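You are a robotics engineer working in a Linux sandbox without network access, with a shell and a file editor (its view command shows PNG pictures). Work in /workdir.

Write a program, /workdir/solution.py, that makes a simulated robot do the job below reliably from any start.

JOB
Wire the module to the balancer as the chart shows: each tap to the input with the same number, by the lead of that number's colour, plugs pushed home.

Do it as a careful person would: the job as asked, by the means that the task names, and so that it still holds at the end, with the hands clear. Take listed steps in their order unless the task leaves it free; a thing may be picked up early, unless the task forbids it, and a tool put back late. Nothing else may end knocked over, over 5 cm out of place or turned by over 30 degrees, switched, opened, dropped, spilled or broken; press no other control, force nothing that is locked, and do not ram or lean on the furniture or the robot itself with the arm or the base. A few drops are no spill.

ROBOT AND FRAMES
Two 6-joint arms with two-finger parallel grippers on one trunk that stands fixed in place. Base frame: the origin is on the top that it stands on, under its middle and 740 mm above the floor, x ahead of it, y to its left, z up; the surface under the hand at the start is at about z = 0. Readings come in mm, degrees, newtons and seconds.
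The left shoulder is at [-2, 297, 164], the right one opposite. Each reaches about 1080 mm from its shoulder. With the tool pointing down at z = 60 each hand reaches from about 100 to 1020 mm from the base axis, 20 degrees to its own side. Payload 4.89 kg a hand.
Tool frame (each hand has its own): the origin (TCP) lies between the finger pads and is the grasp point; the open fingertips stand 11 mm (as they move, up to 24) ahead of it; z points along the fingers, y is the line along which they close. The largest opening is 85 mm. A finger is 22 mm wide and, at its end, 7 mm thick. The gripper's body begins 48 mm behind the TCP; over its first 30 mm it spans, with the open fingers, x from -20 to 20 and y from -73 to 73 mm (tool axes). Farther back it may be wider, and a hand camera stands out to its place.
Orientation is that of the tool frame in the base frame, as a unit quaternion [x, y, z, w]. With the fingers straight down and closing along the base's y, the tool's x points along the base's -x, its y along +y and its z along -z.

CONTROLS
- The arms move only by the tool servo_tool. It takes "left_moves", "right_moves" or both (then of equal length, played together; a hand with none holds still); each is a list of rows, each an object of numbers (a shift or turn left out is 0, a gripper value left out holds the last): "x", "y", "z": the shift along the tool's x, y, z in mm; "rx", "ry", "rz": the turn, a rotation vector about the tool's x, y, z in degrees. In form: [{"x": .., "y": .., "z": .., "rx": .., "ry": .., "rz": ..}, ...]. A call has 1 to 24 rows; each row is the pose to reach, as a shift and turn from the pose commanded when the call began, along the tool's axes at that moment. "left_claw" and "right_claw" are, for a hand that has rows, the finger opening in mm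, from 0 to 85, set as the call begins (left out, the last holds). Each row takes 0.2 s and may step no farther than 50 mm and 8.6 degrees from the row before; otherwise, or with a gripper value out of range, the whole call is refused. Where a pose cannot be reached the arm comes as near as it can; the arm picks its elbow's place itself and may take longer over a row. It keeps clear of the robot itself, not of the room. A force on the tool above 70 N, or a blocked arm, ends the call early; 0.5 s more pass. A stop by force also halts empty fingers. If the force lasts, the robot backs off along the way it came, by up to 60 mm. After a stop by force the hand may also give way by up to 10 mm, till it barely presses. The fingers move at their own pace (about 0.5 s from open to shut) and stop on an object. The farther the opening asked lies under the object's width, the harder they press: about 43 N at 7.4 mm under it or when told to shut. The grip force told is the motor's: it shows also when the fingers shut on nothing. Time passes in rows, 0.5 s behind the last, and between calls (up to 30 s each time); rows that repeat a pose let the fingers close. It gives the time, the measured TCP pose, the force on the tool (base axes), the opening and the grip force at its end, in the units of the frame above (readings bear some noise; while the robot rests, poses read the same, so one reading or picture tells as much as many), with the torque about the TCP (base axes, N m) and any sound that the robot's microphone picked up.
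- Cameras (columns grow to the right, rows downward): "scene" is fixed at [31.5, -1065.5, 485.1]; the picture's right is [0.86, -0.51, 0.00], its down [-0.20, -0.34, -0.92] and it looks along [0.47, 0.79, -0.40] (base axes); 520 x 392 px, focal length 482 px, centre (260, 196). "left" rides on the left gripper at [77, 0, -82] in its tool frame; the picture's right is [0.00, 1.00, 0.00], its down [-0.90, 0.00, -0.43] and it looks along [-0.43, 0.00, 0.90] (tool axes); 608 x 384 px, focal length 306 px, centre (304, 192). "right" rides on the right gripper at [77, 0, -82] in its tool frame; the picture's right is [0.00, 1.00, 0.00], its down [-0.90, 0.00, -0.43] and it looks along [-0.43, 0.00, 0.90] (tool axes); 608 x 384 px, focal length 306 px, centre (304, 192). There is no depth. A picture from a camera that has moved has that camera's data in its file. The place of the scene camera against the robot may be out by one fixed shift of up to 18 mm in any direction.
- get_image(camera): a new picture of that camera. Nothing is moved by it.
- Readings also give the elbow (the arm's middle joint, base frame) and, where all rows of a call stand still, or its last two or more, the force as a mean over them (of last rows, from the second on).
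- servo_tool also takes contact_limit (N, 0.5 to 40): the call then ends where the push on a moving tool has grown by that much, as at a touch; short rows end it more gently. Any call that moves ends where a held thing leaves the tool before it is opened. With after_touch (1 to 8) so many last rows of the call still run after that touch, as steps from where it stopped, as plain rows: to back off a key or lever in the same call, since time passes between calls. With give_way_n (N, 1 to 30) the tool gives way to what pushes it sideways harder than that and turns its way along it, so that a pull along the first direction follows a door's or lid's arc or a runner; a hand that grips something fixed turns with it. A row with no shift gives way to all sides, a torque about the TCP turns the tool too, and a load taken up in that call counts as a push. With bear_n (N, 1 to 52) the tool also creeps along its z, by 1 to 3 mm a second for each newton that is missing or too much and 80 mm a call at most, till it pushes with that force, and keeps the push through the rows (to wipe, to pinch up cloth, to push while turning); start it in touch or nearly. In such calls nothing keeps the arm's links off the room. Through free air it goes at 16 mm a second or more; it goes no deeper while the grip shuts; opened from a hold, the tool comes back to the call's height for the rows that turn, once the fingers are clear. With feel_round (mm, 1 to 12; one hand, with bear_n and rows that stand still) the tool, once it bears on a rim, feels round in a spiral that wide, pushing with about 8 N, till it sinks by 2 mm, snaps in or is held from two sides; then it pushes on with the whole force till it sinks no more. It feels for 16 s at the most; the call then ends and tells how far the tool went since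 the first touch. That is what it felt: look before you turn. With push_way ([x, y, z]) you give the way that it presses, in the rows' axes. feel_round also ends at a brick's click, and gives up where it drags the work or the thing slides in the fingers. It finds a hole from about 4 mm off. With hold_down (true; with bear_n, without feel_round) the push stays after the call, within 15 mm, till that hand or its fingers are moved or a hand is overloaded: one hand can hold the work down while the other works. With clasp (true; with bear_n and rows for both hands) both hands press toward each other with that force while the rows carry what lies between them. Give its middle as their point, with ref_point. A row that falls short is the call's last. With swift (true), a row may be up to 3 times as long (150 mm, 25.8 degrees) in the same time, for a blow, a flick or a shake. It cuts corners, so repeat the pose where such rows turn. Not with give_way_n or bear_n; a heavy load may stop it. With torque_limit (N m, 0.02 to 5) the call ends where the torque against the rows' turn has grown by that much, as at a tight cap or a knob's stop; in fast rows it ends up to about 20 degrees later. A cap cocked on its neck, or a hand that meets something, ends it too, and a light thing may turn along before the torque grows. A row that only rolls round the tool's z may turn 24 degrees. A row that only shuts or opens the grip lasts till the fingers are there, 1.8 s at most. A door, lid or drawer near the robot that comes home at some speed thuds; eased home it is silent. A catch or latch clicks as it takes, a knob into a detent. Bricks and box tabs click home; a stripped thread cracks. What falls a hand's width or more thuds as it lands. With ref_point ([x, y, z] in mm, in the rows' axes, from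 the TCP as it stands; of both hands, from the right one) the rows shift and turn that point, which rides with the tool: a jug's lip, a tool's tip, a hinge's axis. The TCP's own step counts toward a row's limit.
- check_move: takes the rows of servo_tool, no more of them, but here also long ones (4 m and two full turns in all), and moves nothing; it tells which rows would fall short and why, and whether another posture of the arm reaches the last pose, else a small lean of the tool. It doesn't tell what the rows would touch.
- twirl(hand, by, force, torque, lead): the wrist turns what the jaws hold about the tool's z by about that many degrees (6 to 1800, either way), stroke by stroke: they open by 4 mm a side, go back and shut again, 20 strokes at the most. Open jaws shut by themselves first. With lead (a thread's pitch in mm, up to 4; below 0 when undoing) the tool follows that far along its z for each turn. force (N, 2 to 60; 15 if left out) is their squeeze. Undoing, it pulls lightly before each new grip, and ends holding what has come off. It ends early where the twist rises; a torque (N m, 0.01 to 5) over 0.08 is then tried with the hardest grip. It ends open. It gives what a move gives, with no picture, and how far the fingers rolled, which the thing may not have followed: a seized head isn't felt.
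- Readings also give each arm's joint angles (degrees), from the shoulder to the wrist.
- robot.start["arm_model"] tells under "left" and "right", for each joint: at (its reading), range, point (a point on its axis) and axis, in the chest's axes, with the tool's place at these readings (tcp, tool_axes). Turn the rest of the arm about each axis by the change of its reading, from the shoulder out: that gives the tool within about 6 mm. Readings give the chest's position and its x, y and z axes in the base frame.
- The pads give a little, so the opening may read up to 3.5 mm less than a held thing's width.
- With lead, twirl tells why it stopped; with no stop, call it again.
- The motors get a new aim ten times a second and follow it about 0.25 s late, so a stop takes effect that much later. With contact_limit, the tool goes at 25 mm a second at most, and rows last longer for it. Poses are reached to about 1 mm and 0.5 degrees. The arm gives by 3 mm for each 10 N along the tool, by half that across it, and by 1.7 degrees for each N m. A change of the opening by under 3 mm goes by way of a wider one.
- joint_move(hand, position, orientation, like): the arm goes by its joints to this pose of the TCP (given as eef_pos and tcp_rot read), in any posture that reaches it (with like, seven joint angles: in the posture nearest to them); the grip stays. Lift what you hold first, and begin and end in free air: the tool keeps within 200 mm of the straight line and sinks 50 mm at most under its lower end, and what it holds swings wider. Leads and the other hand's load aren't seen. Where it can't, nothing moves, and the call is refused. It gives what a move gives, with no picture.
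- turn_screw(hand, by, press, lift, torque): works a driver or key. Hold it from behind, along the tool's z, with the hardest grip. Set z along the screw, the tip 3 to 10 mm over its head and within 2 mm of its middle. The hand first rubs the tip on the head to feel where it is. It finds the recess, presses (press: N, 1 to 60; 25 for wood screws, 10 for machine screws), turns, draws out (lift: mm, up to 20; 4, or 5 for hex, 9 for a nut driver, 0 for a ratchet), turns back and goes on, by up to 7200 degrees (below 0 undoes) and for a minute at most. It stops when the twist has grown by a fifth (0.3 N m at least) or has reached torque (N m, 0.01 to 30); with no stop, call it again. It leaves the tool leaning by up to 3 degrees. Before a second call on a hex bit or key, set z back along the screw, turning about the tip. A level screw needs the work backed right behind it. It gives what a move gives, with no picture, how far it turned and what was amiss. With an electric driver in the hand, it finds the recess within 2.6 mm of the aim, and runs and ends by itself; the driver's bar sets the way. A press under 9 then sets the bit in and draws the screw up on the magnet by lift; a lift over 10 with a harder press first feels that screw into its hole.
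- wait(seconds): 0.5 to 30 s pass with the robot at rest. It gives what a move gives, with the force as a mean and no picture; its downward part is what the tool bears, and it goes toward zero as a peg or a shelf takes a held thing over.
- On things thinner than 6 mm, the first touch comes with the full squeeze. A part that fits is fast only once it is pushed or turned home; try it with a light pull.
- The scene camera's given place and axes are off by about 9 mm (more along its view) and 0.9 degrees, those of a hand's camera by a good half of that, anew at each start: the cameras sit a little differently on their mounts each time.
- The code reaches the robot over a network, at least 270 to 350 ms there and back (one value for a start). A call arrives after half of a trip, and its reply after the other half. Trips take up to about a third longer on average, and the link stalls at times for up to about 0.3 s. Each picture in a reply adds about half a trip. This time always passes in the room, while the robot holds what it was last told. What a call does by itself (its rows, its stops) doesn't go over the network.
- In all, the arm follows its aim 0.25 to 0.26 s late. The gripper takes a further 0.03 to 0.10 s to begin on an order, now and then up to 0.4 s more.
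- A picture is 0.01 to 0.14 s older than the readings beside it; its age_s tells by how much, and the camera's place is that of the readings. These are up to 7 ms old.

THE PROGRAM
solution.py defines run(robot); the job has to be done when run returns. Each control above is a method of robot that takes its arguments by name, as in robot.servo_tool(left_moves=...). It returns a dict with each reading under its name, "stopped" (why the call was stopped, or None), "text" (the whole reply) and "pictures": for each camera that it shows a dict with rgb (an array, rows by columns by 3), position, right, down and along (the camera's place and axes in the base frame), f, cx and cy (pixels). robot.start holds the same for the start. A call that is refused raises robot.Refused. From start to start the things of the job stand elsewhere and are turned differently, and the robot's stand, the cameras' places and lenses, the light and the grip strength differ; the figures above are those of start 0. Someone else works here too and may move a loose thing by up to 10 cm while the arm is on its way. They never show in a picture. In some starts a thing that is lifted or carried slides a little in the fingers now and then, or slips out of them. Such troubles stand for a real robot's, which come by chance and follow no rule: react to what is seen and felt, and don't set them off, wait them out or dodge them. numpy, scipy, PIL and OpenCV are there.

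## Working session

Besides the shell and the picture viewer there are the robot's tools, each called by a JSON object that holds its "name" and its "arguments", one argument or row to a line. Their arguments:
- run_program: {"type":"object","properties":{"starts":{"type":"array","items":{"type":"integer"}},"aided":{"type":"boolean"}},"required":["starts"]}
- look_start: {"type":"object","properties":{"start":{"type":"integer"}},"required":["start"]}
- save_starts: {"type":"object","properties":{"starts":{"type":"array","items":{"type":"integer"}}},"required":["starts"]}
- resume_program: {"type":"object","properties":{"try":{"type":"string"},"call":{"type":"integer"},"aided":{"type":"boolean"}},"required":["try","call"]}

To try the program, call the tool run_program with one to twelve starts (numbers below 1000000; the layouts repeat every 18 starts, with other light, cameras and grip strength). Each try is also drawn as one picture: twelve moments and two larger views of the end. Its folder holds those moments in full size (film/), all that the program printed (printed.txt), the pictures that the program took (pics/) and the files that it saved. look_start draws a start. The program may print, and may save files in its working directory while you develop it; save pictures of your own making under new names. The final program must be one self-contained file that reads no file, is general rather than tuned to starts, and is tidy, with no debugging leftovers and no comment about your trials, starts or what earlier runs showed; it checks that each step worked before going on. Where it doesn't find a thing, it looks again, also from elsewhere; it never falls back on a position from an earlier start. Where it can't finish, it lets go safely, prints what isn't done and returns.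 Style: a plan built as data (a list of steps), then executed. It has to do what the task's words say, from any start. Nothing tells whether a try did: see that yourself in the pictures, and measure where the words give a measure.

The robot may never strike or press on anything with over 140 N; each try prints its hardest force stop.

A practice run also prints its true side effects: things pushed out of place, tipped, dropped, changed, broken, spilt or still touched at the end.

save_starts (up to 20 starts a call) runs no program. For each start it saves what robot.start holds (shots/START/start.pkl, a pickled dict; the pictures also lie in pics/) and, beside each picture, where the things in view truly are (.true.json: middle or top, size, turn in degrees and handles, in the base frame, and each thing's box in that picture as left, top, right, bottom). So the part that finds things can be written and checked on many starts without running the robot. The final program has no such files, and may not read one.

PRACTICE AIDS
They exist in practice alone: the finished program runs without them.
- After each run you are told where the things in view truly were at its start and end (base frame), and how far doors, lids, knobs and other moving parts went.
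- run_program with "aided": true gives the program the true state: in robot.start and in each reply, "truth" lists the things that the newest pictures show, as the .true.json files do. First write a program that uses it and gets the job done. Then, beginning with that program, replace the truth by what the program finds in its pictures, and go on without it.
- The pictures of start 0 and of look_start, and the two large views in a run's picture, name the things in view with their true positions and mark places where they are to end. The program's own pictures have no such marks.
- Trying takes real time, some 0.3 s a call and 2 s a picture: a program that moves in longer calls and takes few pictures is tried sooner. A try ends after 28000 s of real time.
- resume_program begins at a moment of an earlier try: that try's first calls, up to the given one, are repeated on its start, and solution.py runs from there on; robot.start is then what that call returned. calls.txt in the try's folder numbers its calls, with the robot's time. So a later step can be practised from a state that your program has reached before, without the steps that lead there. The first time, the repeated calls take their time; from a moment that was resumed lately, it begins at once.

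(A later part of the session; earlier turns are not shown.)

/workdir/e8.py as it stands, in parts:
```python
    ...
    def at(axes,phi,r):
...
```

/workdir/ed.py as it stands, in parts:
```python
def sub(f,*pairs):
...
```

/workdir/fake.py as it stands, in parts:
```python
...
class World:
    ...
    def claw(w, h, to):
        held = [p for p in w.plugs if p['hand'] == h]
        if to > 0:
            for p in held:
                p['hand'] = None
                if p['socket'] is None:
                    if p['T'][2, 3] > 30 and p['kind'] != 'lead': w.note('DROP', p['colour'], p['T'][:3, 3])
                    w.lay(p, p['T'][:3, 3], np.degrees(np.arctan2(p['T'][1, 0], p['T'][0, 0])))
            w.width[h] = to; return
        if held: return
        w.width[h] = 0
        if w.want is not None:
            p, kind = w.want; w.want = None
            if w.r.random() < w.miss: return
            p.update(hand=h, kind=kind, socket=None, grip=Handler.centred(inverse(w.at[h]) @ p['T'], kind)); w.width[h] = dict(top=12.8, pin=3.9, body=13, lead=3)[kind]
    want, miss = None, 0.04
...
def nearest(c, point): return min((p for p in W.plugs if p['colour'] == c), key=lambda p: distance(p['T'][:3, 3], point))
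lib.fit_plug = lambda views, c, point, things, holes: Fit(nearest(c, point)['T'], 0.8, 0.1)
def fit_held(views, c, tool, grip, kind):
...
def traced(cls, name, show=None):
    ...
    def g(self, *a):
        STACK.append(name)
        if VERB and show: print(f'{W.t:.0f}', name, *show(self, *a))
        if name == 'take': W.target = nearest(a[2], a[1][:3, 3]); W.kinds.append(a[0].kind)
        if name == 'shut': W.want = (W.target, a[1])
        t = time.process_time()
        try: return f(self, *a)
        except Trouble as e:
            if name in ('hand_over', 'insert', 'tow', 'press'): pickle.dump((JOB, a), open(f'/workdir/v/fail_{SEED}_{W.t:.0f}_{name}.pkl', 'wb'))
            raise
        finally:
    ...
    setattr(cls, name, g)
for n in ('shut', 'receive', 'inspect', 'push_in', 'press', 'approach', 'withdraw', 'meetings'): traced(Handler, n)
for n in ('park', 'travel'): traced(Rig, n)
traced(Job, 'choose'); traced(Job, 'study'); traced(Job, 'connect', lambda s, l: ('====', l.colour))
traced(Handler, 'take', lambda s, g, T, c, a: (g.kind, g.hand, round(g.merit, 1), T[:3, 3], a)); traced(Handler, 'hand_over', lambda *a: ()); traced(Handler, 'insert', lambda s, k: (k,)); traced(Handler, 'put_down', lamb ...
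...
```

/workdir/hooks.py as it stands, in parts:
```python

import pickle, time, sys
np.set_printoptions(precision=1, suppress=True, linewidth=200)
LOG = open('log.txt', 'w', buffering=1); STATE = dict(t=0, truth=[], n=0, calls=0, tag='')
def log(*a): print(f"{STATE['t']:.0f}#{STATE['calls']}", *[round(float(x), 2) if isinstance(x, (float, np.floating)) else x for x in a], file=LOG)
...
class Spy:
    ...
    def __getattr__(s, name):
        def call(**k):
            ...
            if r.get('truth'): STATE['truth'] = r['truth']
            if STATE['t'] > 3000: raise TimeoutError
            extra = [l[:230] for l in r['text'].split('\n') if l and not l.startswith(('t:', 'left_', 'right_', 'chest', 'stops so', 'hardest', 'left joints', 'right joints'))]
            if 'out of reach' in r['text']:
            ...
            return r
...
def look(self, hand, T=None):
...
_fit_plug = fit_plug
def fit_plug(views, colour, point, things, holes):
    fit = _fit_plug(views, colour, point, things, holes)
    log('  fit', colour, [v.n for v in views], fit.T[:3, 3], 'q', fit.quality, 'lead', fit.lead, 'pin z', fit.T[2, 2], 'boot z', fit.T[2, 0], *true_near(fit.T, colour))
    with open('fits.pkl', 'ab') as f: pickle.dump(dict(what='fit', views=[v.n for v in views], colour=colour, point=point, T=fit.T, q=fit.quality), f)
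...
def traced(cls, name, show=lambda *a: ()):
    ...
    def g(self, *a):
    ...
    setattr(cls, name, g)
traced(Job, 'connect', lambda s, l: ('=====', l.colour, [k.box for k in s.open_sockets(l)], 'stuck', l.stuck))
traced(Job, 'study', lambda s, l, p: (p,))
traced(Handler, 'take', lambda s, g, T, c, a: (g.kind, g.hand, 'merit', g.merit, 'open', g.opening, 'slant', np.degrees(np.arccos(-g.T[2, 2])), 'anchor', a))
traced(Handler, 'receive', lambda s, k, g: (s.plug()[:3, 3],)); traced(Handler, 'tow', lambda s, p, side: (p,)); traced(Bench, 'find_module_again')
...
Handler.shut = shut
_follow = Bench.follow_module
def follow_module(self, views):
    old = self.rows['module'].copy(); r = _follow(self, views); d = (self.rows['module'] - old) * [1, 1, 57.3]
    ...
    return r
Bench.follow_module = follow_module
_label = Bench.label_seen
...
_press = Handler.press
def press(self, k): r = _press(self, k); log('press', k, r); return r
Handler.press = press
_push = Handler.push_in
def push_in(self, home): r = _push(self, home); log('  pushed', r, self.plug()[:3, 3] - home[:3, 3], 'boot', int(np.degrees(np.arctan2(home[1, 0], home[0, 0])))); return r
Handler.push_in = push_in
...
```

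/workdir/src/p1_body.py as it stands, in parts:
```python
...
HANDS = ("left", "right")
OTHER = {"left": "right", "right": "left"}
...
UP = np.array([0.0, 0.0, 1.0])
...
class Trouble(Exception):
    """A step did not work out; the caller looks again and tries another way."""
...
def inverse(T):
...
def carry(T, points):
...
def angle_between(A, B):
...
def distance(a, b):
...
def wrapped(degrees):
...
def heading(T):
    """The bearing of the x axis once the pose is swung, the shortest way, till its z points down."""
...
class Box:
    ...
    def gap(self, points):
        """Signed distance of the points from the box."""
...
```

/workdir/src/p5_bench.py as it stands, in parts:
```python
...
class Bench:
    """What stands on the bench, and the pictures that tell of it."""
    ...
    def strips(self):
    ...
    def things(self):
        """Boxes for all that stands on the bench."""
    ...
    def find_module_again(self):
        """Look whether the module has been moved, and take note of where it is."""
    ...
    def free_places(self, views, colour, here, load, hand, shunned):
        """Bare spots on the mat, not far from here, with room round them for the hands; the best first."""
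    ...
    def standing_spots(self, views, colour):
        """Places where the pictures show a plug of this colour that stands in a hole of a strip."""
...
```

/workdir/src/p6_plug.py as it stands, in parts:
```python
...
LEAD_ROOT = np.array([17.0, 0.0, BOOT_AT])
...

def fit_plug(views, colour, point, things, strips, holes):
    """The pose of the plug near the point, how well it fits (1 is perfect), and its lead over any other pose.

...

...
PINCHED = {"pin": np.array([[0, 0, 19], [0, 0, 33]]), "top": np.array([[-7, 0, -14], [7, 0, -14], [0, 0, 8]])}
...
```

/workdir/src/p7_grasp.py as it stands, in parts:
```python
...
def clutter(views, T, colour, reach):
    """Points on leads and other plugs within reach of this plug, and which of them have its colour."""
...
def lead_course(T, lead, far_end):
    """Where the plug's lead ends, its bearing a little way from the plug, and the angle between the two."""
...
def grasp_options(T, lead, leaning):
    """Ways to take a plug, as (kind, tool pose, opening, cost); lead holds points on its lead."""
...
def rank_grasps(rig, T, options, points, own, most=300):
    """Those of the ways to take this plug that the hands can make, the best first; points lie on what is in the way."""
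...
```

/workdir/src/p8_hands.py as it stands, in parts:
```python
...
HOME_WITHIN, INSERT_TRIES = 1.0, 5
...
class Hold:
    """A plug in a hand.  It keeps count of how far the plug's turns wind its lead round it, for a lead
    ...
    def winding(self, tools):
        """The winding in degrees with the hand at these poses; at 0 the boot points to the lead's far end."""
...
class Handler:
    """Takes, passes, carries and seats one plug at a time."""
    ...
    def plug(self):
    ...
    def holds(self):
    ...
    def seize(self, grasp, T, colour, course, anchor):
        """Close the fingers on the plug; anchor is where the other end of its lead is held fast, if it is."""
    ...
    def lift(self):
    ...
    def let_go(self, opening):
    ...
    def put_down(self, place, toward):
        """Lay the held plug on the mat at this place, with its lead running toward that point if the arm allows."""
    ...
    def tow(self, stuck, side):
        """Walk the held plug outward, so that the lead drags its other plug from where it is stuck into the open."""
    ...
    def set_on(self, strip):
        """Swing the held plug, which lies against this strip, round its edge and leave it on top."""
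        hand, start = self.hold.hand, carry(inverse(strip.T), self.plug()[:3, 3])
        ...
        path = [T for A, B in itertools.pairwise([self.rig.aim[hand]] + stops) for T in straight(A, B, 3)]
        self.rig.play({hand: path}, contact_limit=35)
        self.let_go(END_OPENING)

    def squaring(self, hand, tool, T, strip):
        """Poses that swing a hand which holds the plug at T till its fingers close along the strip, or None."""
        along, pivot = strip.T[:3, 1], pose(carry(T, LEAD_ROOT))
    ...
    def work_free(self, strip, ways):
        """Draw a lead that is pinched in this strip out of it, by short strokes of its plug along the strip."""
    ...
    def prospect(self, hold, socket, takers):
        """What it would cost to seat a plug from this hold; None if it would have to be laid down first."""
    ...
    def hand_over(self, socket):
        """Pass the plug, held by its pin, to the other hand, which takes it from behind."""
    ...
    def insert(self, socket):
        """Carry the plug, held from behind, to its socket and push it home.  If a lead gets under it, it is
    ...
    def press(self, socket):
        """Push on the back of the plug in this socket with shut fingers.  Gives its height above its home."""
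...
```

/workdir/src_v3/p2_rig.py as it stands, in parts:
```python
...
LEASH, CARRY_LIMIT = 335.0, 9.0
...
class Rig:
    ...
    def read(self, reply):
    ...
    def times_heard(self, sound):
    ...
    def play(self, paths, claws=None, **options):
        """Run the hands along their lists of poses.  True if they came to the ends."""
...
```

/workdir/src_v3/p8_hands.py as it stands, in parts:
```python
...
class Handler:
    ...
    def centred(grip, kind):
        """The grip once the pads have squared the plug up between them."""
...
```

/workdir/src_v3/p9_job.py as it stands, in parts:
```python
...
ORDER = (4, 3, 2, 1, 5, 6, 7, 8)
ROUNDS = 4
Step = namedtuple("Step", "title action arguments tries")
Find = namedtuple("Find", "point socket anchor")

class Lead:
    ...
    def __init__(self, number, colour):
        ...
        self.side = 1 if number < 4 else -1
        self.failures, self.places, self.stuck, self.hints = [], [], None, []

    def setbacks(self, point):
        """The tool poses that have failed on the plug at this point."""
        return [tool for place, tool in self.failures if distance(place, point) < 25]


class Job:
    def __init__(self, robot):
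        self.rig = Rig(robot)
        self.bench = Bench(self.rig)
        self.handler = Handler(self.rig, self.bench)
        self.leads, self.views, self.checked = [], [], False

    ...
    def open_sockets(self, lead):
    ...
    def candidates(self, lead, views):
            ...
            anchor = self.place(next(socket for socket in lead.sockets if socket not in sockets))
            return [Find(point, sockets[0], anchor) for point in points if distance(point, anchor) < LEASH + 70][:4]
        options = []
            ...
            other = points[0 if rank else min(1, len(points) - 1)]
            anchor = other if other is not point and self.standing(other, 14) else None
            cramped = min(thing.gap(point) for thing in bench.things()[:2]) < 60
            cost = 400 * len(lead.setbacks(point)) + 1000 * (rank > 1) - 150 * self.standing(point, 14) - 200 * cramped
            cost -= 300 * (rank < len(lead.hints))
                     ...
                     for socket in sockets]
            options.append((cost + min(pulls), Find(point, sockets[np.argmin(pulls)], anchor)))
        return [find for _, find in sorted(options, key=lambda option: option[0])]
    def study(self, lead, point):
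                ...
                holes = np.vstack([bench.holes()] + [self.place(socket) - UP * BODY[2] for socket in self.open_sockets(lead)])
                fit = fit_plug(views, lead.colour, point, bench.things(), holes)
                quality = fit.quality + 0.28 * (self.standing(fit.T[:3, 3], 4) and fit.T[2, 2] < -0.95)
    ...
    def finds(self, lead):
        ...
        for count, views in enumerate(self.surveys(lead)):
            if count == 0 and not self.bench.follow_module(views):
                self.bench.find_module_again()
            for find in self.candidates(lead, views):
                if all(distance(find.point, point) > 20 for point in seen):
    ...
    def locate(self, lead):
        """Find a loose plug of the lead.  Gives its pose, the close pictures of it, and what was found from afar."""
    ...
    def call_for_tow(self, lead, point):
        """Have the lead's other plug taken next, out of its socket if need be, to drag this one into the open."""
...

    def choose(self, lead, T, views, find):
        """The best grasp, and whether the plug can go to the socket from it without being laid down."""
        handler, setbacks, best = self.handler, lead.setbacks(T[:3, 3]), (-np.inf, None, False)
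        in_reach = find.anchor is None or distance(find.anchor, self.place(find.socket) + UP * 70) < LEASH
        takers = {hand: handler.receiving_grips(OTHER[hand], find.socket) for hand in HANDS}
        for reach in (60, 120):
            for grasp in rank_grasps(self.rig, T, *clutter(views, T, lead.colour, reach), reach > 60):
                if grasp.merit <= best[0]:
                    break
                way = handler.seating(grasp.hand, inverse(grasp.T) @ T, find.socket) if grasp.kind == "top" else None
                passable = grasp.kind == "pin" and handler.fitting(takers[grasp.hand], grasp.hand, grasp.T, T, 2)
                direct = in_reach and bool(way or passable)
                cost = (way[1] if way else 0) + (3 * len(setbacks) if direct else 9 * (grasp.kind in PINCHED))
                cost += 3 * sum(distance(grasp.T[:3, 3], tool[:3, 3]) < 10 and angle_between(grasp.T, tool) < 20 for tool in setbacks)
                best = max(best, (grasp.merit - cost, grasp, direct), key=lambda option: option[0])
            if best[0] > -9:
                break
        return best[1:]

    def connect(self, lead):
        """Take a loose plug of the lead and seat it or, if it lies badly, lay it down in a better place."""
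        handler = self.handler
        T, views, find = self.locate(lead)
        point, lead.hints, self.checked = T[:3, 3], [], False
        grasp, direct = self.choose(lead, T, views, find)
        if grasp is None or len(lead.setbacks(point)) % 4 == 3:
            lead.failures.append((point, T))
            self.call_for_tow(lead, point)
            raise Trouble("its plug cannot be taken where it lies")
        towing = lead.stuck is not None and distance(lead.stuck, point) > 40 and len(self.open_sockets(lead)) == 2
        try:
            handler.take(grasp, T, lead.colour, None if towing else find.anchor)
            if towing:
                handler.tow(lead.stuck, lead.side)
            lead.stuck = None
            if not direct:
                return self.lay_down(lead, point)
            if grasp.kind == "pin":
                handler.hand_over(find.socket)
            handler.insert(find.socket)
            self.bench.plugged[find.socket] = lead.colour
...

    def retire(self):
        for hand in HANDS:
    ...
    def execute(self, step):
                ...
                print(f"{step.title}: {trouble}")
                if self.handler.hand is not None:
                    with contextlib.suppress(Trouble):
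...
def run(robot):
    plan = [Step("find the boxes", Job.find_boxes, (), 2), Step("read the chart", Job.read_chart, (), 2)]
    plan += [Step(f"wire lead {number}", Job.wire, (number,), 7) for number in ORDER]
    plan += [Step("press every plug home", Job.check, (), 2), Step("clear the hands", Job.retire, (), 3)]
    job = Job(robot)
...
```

```bash
cd /workdir; python3 - <<'E'
from ed import sub
s=open('/workdir/src/p9_job.py').read()
a=s.index('    def choose(self'); b=s.index('    def retire(self')
s=s[:a]+'''    def choose(self, lead, T, views, find):
        """The best grasp, the lead's course, and whether the plug can go to the socket without being laid down."""
        handler, point, best = self.handler, T[:3, 3], (-np.inf, None, None, False)
        in_reach = find.anchor is None or distance(find.anchor, self.place(find.socket) + UP * 70) < LEASH
        takers = {hand: handler.takers(OTHER[hand], find.socket) for hand in HANDS}
        for reach, leaning, most in ((60, False, 80), (120, True, 300)):
            points, own = clutter(views, T, lead.colour, reach)
            course = lead_course(T, points[own], find.mate)
            for grasp in rank_grasps(self.rig, T, grasp_options(T, points[own], leaning), points, own, most):
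                if grasp.merit <= best[0]:
                    break
                hold = Hold(grasp.hand, grasp.kind, grasp.T, T, course)
                seating = handler.prospect(hold, find.socket, takers[grasp.hand]) if in_reach else None
                if seating is None:
                    cost = 9 * (grasp.kind in PINCHED)
                else:
                    cost = 0.7 * min(seating, 9) + 3 * len(lead.setbacks(point))
                option = (grasp.merit - cost - 3 * lead.repeats(point, grasp), grasp, course, seating is not None)
                best = max(best, option, key=lambda option: option[0])
            if best[0] > -11:
                break
        return best[1:]

    @contextlib.contextmanager
    def attempt(self, lead, point, grasp):
        """If what follows goes wrong, note the grasp as a failure and lay the plug down if it is still held."""
        try:
            yield
        except Trouble:
            lead.failures.append((point, grasp.T))
            if self.handler.hold is not None and self.handler.holds():
                with contextlib.suppress(Trouble):
                    self.lay_down(lead, point)
            raise

    def connect(self, lead, T, views, find):
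        """Take a loose plug of the lead and seat it or, if it lies badly, lay it down in a better place."""
        handler, point = self.handler, T[:3, 3]
        grasp, course, direct = self.choose(lead, T, views, find)
        if grasp is None or len(lead.setbacks(point)) % 4 == 3:
            lead.failures.append((point, T))
            self.call_for_tow(lead, point)
            raise Trouble("its plug cannot be taken where it lies")
        towing = lead.stuck is not None and distance(lead.stuck, point) > 40 and len(self.open_sockets(lead)) == 2
        with self.attempt(lead, point, grasp):
            handler.seize(grasp, T, lead.colour, course, None if towing else find.anchor)
            handler.lift()
            if towing:
                handler.tow(lead.stuck, lead.side)
            lead.stuck = None
            if not direct:
                return self.lay_down(lead, point)
            if grasp.kind == "pin":
                handler.hand_over(find.socket)
            handler.insert(find.socket)
            self.bench.plugged[find.socket] = lead.colour

    def lay_down(self, lead, origin):
        handler, hand = self.handler, self.handler.hold.hand
        load = self.rig.loads[hand]
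        for place in self.bench.free_places(self.views, lead.colour, origin, load, hand, lead.places + [origin]):
            with contextlib.suppress(NoWay):
                handler.put_down(place, origin if load.anchor is None else load.anchor)
                lead.places.append(place)
                lead.hints = [place + UP * 4]
                return
        raise Trouble("there is no place to lay the plug down")

    def strip_beside(self, point):
        """The strip on or against which a plug with its middle here lies, if any."""
        strip = min(self.bench.strips(), key=lambda strip: strip.gap(point))
        return strip if strip.gap(point) < 18 and not self.standing(point, 5) else None

    def seems_pinched(self, lead, T):
        """Whether the plug lies at a strip, and its boot points into the strip or it has not come away before."""
        point, strip = T[:3, 3], self.strip_beside(T[:3, 3])
        known = lead.pinched is not None and distance(lead.pinched, point) < 70
        return strip is not None and bool(known or strip.gap(carry(T, LEAD_ROOT)) < -3 or lead.setbacks(point))

    def ways_along(self, lead, strip, point):
        """The directions along the strip in which no plug stands near this point."""
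        standing = [spot for other in self.leads if self.open_sockets(other)
                    for spot in self.bench.standing_spots(self.views, other.colour) if distance(spot, point) > 20]
        outward = strip.T[:3, 1] * np.sign(carry(inverse(strip.T), point)[1]) * (-1) ** lead.tugs
        return [way for way in (outward, -outward) if all(distance(spot, point + 55 * way) > 62 for spot in standing)]

    def free(self, lead, T, views, find):
        """Work a pinched lead loose and lay its plug down.  If the plug cannot be held fast for that, set it on the strip."""
        rig, handler, point = self.rig, self.handler, T[:3, 3]
        strip, (points, own) = self.strip_beside(point), clutter(views, T, lead.colour, 60)
        firm, light = (sorted(rank_grasps(rig, T, options(T), points, own),
                              key=lambda grasp: 3 * lead.repeats(point, grasp) - grasp.merit)
                       for options in (side_options, end_options))
        firm = (grasp for grasp in firm if handler.squaring(grasp.hand, grasp.T, T, strip))
        grasp = next(itertools.chain(firm, light), None)
        if grasp is None:
            return self.connect(lead, T, views, find)
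        with self.attempt(lead, point, grasp):
            handler.seize(grasp, T, lead.colour, lead_course(T, points[own], find.mate), find.anchor)
            if handler.hold.kind == "ends":
                lead.hints = [handler.set_on(strip)]
                return
            ways = self.ways_along(lead, strip, point)
            lead.tugs += 1
            handler.work_free(strip, ways)
            lead.pinched, lead.tugs = None, 0
            self.lay_down(lead, point)

    def wire(self, number, hard_cases):
        """Seat both plugs of a lead.  One that is pinched in a strip is a hard case, left till the strips are clear."""
        if not self.leads:
            raise Trouble("the chart has not been read")
        lead = self.leads[number - 1]
        for _ in range(8):
            if not self.open_sockets(lead) or lead.pinched is not None and not (hard_cases and lead.tugs < MOST_TUGS):
                return
            T, views, find = self.locate(lead)
            self.verified = {socket for socket in self.verified if abs(socket.number - number + 1) > 1}
            if self.seems_pinched(lead, T):
                lead.pinched, lead.hints = T[:3, 3], [T[:3, 3]]
                if hard_cases:
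                    self.free(lead, T, views, find)
            else:
                lead.hints = []
                self.connect(lead, T, views, find)
        if self.open_sockets(lead):
            raise Trouble("its plug does not come to lie well")

    def check(self):
        """Press on the seated plugs; one that is missing or not home counts as loose again."""
        sockets = sorted(set(self.bench.plugged) - self.verified)
        if sockets:
            self.bench.find_module_again()
        for socket in sockets:
            height = self.handler.press(socket)
            if -3.5 < height < HOME_WITHIN:
                self.verified.add(socket)
            else:
                del self.bench.plugged[socket]
                self.leads[socket.number].hints += [self.place(socket)] * bool(height > 0)

'''+s[b:]
open('/workdir/src/p9_job.py','w').write(s)
sub('src/p9_job.py',
('ROUNDS = 4\n','ROUNDS, MOST_TUGS = 4, 4\n'),
('"point socket anchor"','"point socket mate anchor"'),
('''        self.failures, self.places, self.stuck, self.hints = [], [], None, []
''','''        self.failures, self.places, self.hints = [], [], []
        self.stuck, self.pinched, self.tugs = None, None, 0
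'''),
('''        return [tool for place, tool in self.failures if distance(place, point) < 25]
''','''        return [tool for place, tool in self.failures if distance(place, point) < 25]

    def repeats(self, point, grasp):
        """How often much the same grasp has failed on the plug at this point."""
        return sum(distance(grasp.T[:3, 3], tool[:3, 3]) < 10 and angle_between(grasp.T, tool) < 20
                   for tool in self.setbacks(point))
'''),
('self.leads, self.views, self.checked = [], [], False','self.leads, self.views, self.verified = [], [], set()'),
('Find(point, sockets[0], anchor) for','Find(point, sockets[0], anchor, anchor) for'),
('''            anchor = other if other is not point and self.standing(other, 14) else None
            cramped = min(thing.gap(point) for thing in bench.things()[:2]) < 60
''','''            mate = None if other is point else other
            anchor = mate if self.standing(other, 14) else None
            cramped = min(thing.gap(point) for thing in bench.things()[:2]) < 60 or self.strip_beside(point) is not None
'''),
('Find(point, sockets[np.argmin(pulls)], anchor)','Find(point, sockets[np.argmin(pulls)], mate, anchor)'),
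('bench.things(), holes)','bench.things(), bench.strips(), holes)'),
('''            if count == 0 and not self.bench.follow_module(views):
                self.bench.find_module_again()
''','''            if count == 0:
                self.bench.follow_module(views)
'''),
('''                if self.handler.hand is not None:''','''                if self.handler.hold is not None:'''),
('''    plan += [Step(f"wire lead {number}", Job.wire, (number,), 7) for number in ORDER]
''','''    plan += [Step(f"wire lead {number}", Job.wire, (number, hard_cases), 5)
             for hard_cases in (False, True) for number in ORDER]
'''))
sub('src/p8_hands.py',
('''        """Swing the held plug, which lies against this strip, round its edge and leave it on top."""''','''        """Swing the held plug, which lies against this strip, round its edge and leave it on top.  Gives its place."""'''),
('''        self.rig.play({hand: path}, contact_limit=35)
        self.let_go(END_OPENING)
''','''        self.rig.play({hand: path}, contact_limit=35)
        place = self.plug()[:3, 3]
        self.let_go(END_OPENING)
        return place
'''))
sub('hooks.py',
('def fit_plug(views, colour, point, things, holes):\n    fit = _fit_plug(views, colour, point, things, holes)','def fit_plug(views, colour, point, things, strips, holes):\n    fit = _fit_plug(views, colour, point, things, strips, holes)'),
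("'boot z', fit.T[2, 0],","'boot z', fit.T[2, 0], 'root', min(s.gap(carry(fit.T, LEAD_ROOT)) for s in strips),"),
("traced(Job, 'connect', lambda s, l: ('=====', l.colour, [k.box for k in s.open_sockets(l)], 'stuck', l.stuck))",
 "traced(Job, 'locate', lambda s, l: ('=====', l.colour, [k.box for k in s.open_sockets(l)], 'stuck', l.stuck, 'pinched', l.pinched)); traced(Job, 'connect'); traced(Job, 'free')"),
("traced(Handler, 'take', lambda s, g, T, c, a: (g.kind, g.hand, 'merit', g.merit, 'open', g.opening, 'slant', np.degrees(np.arccos(-g.T[2, 2])), 'anchor', a))",
 "traced(Handler, 'seize', lambda s, g, T, c, co, a: (g.kind, g.hand, 'merit', g.merit, 'open', g.opening, 'slant', np.degrees(np.arccos(-g.T[2, 2])), 'wound', int(co.bend), int(wrapped(heading(T) - co.start)), 'anchor', a))\ntraced(Handler, 'set_on'); traced(Handler, 'brush'); traced(Handler, 'lift'); traced(Handler, 'work_free', lambda s, k, w: (w, s.rig.opening[s.hold.hand]))"),
("_follow = Bench.follow_module\ndef follow_module(self, views):","_follow = Bench.keep_to_rings\ndef follow_module(self, views):"),
("Bench.follow_module = follow_module","Bench.keep_to_rings = follow_module"),
("def push_in(self, home): r = _push(self, home); log('  pushed', r, self.plug()[:3, 3] - home[:3, 3], 'boot', int(np.degrees(np.arctan2(home[1, 0], home[0, 0])))); return r",
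 """def push_in(self, home): n = self.rig.times_heard('snap'); _push(self, home); log('  pushed', self.height(home), 'snap', self.rig.times_heard('snap') - n, 'F', self.rig.force[self.hold.hand][2], 'boot', int(heading(home)), 'winding', int(self.hold.winding(self.rig.at[self.hold.hand])[0]), 'view', self.bench.look(self.hold.hand).n if self.height(home) > HOME_WITHIN else '')
_gauge = Handler.gauge
def gauge(self, k, home): g = self.hold.grip; r = _gauge(self, k, home); log('  gauge', r, (self.hold.grip - g)[2, 3]); return r
Handler.gauge = gauge
_slacken = Handler.slacken
def slacken(self, lowest): h = self.hold.hand; F = self.rig.force[h]; _slacken(self, lowest); log('  slack from', F, 'to', self.rig.force[h], 'at', self.rig.at[h][:3, 3], 'w', self.rig.opening[h], 'view', self.bench.look(h).n)
Handler.slacken = slacken
_up = Handler.comes_up
def comes_up(self): r = _up(self); log('  comes up', r); return r
Handler.comes_up = comes_up"""),
("log('press', k, r)","log('press', k, r, 'HIGH' if r > HOME_WITHIN else 'MISSING' if r < -3.5 else '')"),
("STATE['t'] > 3000","STATE['t'] > LIMIT"),
("import pickle, time, sys\n","import pickle, time, sys\nLIMIT = 3600\n"))
sub('fake.py',
("lib.fit_plug = lambda views, c, point, things, holes:","lib.fit_plug = lambda views, c, point, things, strips, holes:"),
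("if name == 'take':","if name == 'seize':"),
("traced(Handler, 'take', lambda s, g, T, c, a:","traced(Handler, 'seize', lambda s, g, T, c, co, a:"),
("traced(Job, 'connect', lambda s, l: ('====', l.colour))","traced(Job, 'connect', lambda s, l, *a: ('====', l.colour)); traced(Job, 'free', lambda s, l, *a: ('====', l.colour))"),
("'inspect', 'push_in', 'press',","'inspect', 'press',"),
("for n in ('park', 'travel'): traced(Rig, n)","traced(Handler, 'push_in', lambda s, home: (int(heading(home)), int(s.hold.winding(s.rig.at[s.hold.hand])[0])))\nfor n in ('park', 'travel'): traced(Rig, n)"),
("        if to > 0:\n","        if to == 45.5 and w.want is not None and not held:\n            p, kind = w.want; w.want = None; p.update(hand=h, kind=kind, socket=None, grip=inverse(w.at[h]) @ p['T']); w.width[h] = 50; return\n        if to > 0:\n"),
("grip=Handler.centred(inverse(w.at[h]) @ p['T'], kind))","grip=Hold(h, kind, w.at[h], p['T'], None).grip)"),
("                    if p['T'][2, 3] > 30 and p['kind'] != 'lead'","                    if p['kind'] == 'ends': continue\n                    if p['T'][2, 3] > 30 and p['kind'] != 'lead'"))
E
(timeout 550 python3 fake.py -v 0 > v/f0.txt 2>&1 &  timeout 550 python3 fake.py 1 2 3 > v/f1.txt 2>&1; wait); cut -c1-150 v/f0.txt | tail -70; cat v/f1.txt | cut -c1-220 | tail -30
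```

```text
649 seize pin left 0.7 [223. 111.   6.] None
662 hand_over
683 insert Socket(box='balancer', number=0)
708 push_in 0 -39
742 connect ==== yellow
742 seize top right 4.1 [ 480. -458.   41.] None
753 insert Socket(box='balancer', number=4)
786 push_in 0 102
811 connect ==== yellow
811 seize pin right -0.1 [ 208. -474.    7.] [ 276. -214.   71.]
821 hand_over
845 insert Socket(box='module', number=4)
874 push_in 176 -16
895 connect ==== green
895 seize body right -8.3 [ 206. -492.    7.] None
906 put_down [ 336. -491.    3.]
940 connect ==== green
940 seize pin right 3.5 [ 336. -491.    7.] None
953 hand_over
974 insert Socket(box='balancer', number=5)
1003 push_in 0 40
1029 connect ==== green
1029 seize pin right 3.2 [ 393. -355.    7.] [ 276. -245.   71.]
1039 hand_over
1062 insert Socket(box='module', number=5)
1084 push_in 176 -16
1104 connect ==== blue
1104 seize pin right 2.3 [ 596. -624.    6.] None
1114 hand_over
1143 insert Socket(box='balancer', number=6)
1182 push_in 0 86
1208 connect ==== blue
1208 seize pin right 3.5 [ 285. -574.    7.] [ 276. -276.   71.]
1219 hand_over
1242 insert Socket(box='module', number=6)
1267 push_in 176 -16
1290 connect ==== white
1290 seize body right -8.0 [ 540. -501.    7.] None
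1301 put_down [ 572. -451.    3.]
1327 connect ==== white
1327 seize pin right 2.5 [ 572. -451.    7.] None
1336 hand_over
1362 insert Socket(box='module', number=7)
1385 push_in 176 -41
1422 free ==== black
Traceback (most recent call last):
  File "/workdir/fake.py", line 160, in <module>
    run(W)
    ~~~^^^
  File "/workdir/src/p9_job.py", line 319, in run
    job.execute(step)
    ~~~~~~~~~~~^^^^^^
  File "/workdir/src/p9_job.py", line 303, in execute
    return step.action(self, *step.arguments)
           ~~~~~~~~~~~^^^^^^^^^^^^^^^^^^^^^^^
  File "/workdir/src/p9_job.py", line 271, in wire
    self.free(lead, T, views, find)
    ~~~~~~~~~^^^^^^^^^^^^^^^^^^^^^^
  File "/workdir/fake.py", line 124, in g
    try: return f(self, *a)
                ~^^^^^^^^^^
  File "/workdir/src/p9_job.py", line 244, in free
    grasp = next(itertools.chain(firm, light), None)
  File "/workdir/src/p9_job.py", line 243, in <genexpr>
    firm = (grasp for grasp in firm if handler.squaring(grasp.hand, grasp.T, T, strip))
                                       ~~~~~~~~~~~~~~~~^^^^^^^^^^^^^^^^^^^^^^^^^^^^^^^
  File "/workdir/src/p8_hands.py", line 217, in squaring
    for by in (off, off - np.sign(off) * 30 * (abs(off) > 30), off - np.sign(off) * 180) + (0,) * (abs(off) < 35):
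                                                                                           ~~~~~^~~~~~~~~~~~~~~~~
TypeError: can't multiply sequence by non-int of type 'numpy.bool'
--- seed 1 [275.  -0.]
wire lead 7: the fingers shut to 0 mm
1521 slow ['hand_over', 'receive', 'travel'] right 3 [(array([ 266., -224.,  131.]), array([ 6., -4., -7.])), (array([ 130., -760.,  480.]), array([  0.,  -0., -10.]))]
All eight leads are wired.
seed 1: ok 16 t 1715 pics 182 cpu 45 {'top': 3, 'pin': 14, 'body': 2, 'lead': 2} {} {'travel': 10, 'study': 10, 'choose': 10, 'insert': 5, 'connect': 32, 'meetings': 9, 'receive': 5, 'hand_over': 14}
--- seed 2 [275. 200.]
81 DROP orange [335. 472.  37.]
All eight leads are wired.
seed 2: ok 16 t 1682 pics 169 cpu 37 {'body': 2, 'pin': 14, 'top': 2, 'lead': 1} {'DROP': 1} {'travel': 9, 'study': 9, 'choose': 8, 'connect': 25, 'meetings': 7, 'hand_over': 8, 'inspect': 4, 'insert': 7}
--- seed 3 [225.  50.]
wire lead 6: the fingers shut to 0 mm
wire lead 8: its plug cannot be taken where it lies
All eight leads are wired.
seed 3: ok 16 t 1688 pics 175 cpu 42 {'top': 5, 'pin': 12, 'body': 2, 'lead': 1} {} {'travel': 13, 'park': 9, 'study': 17, 'choose': 10, 'insert': 4, 'connect': 22, 'meetings': 5, 'hand_over': 6}
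```

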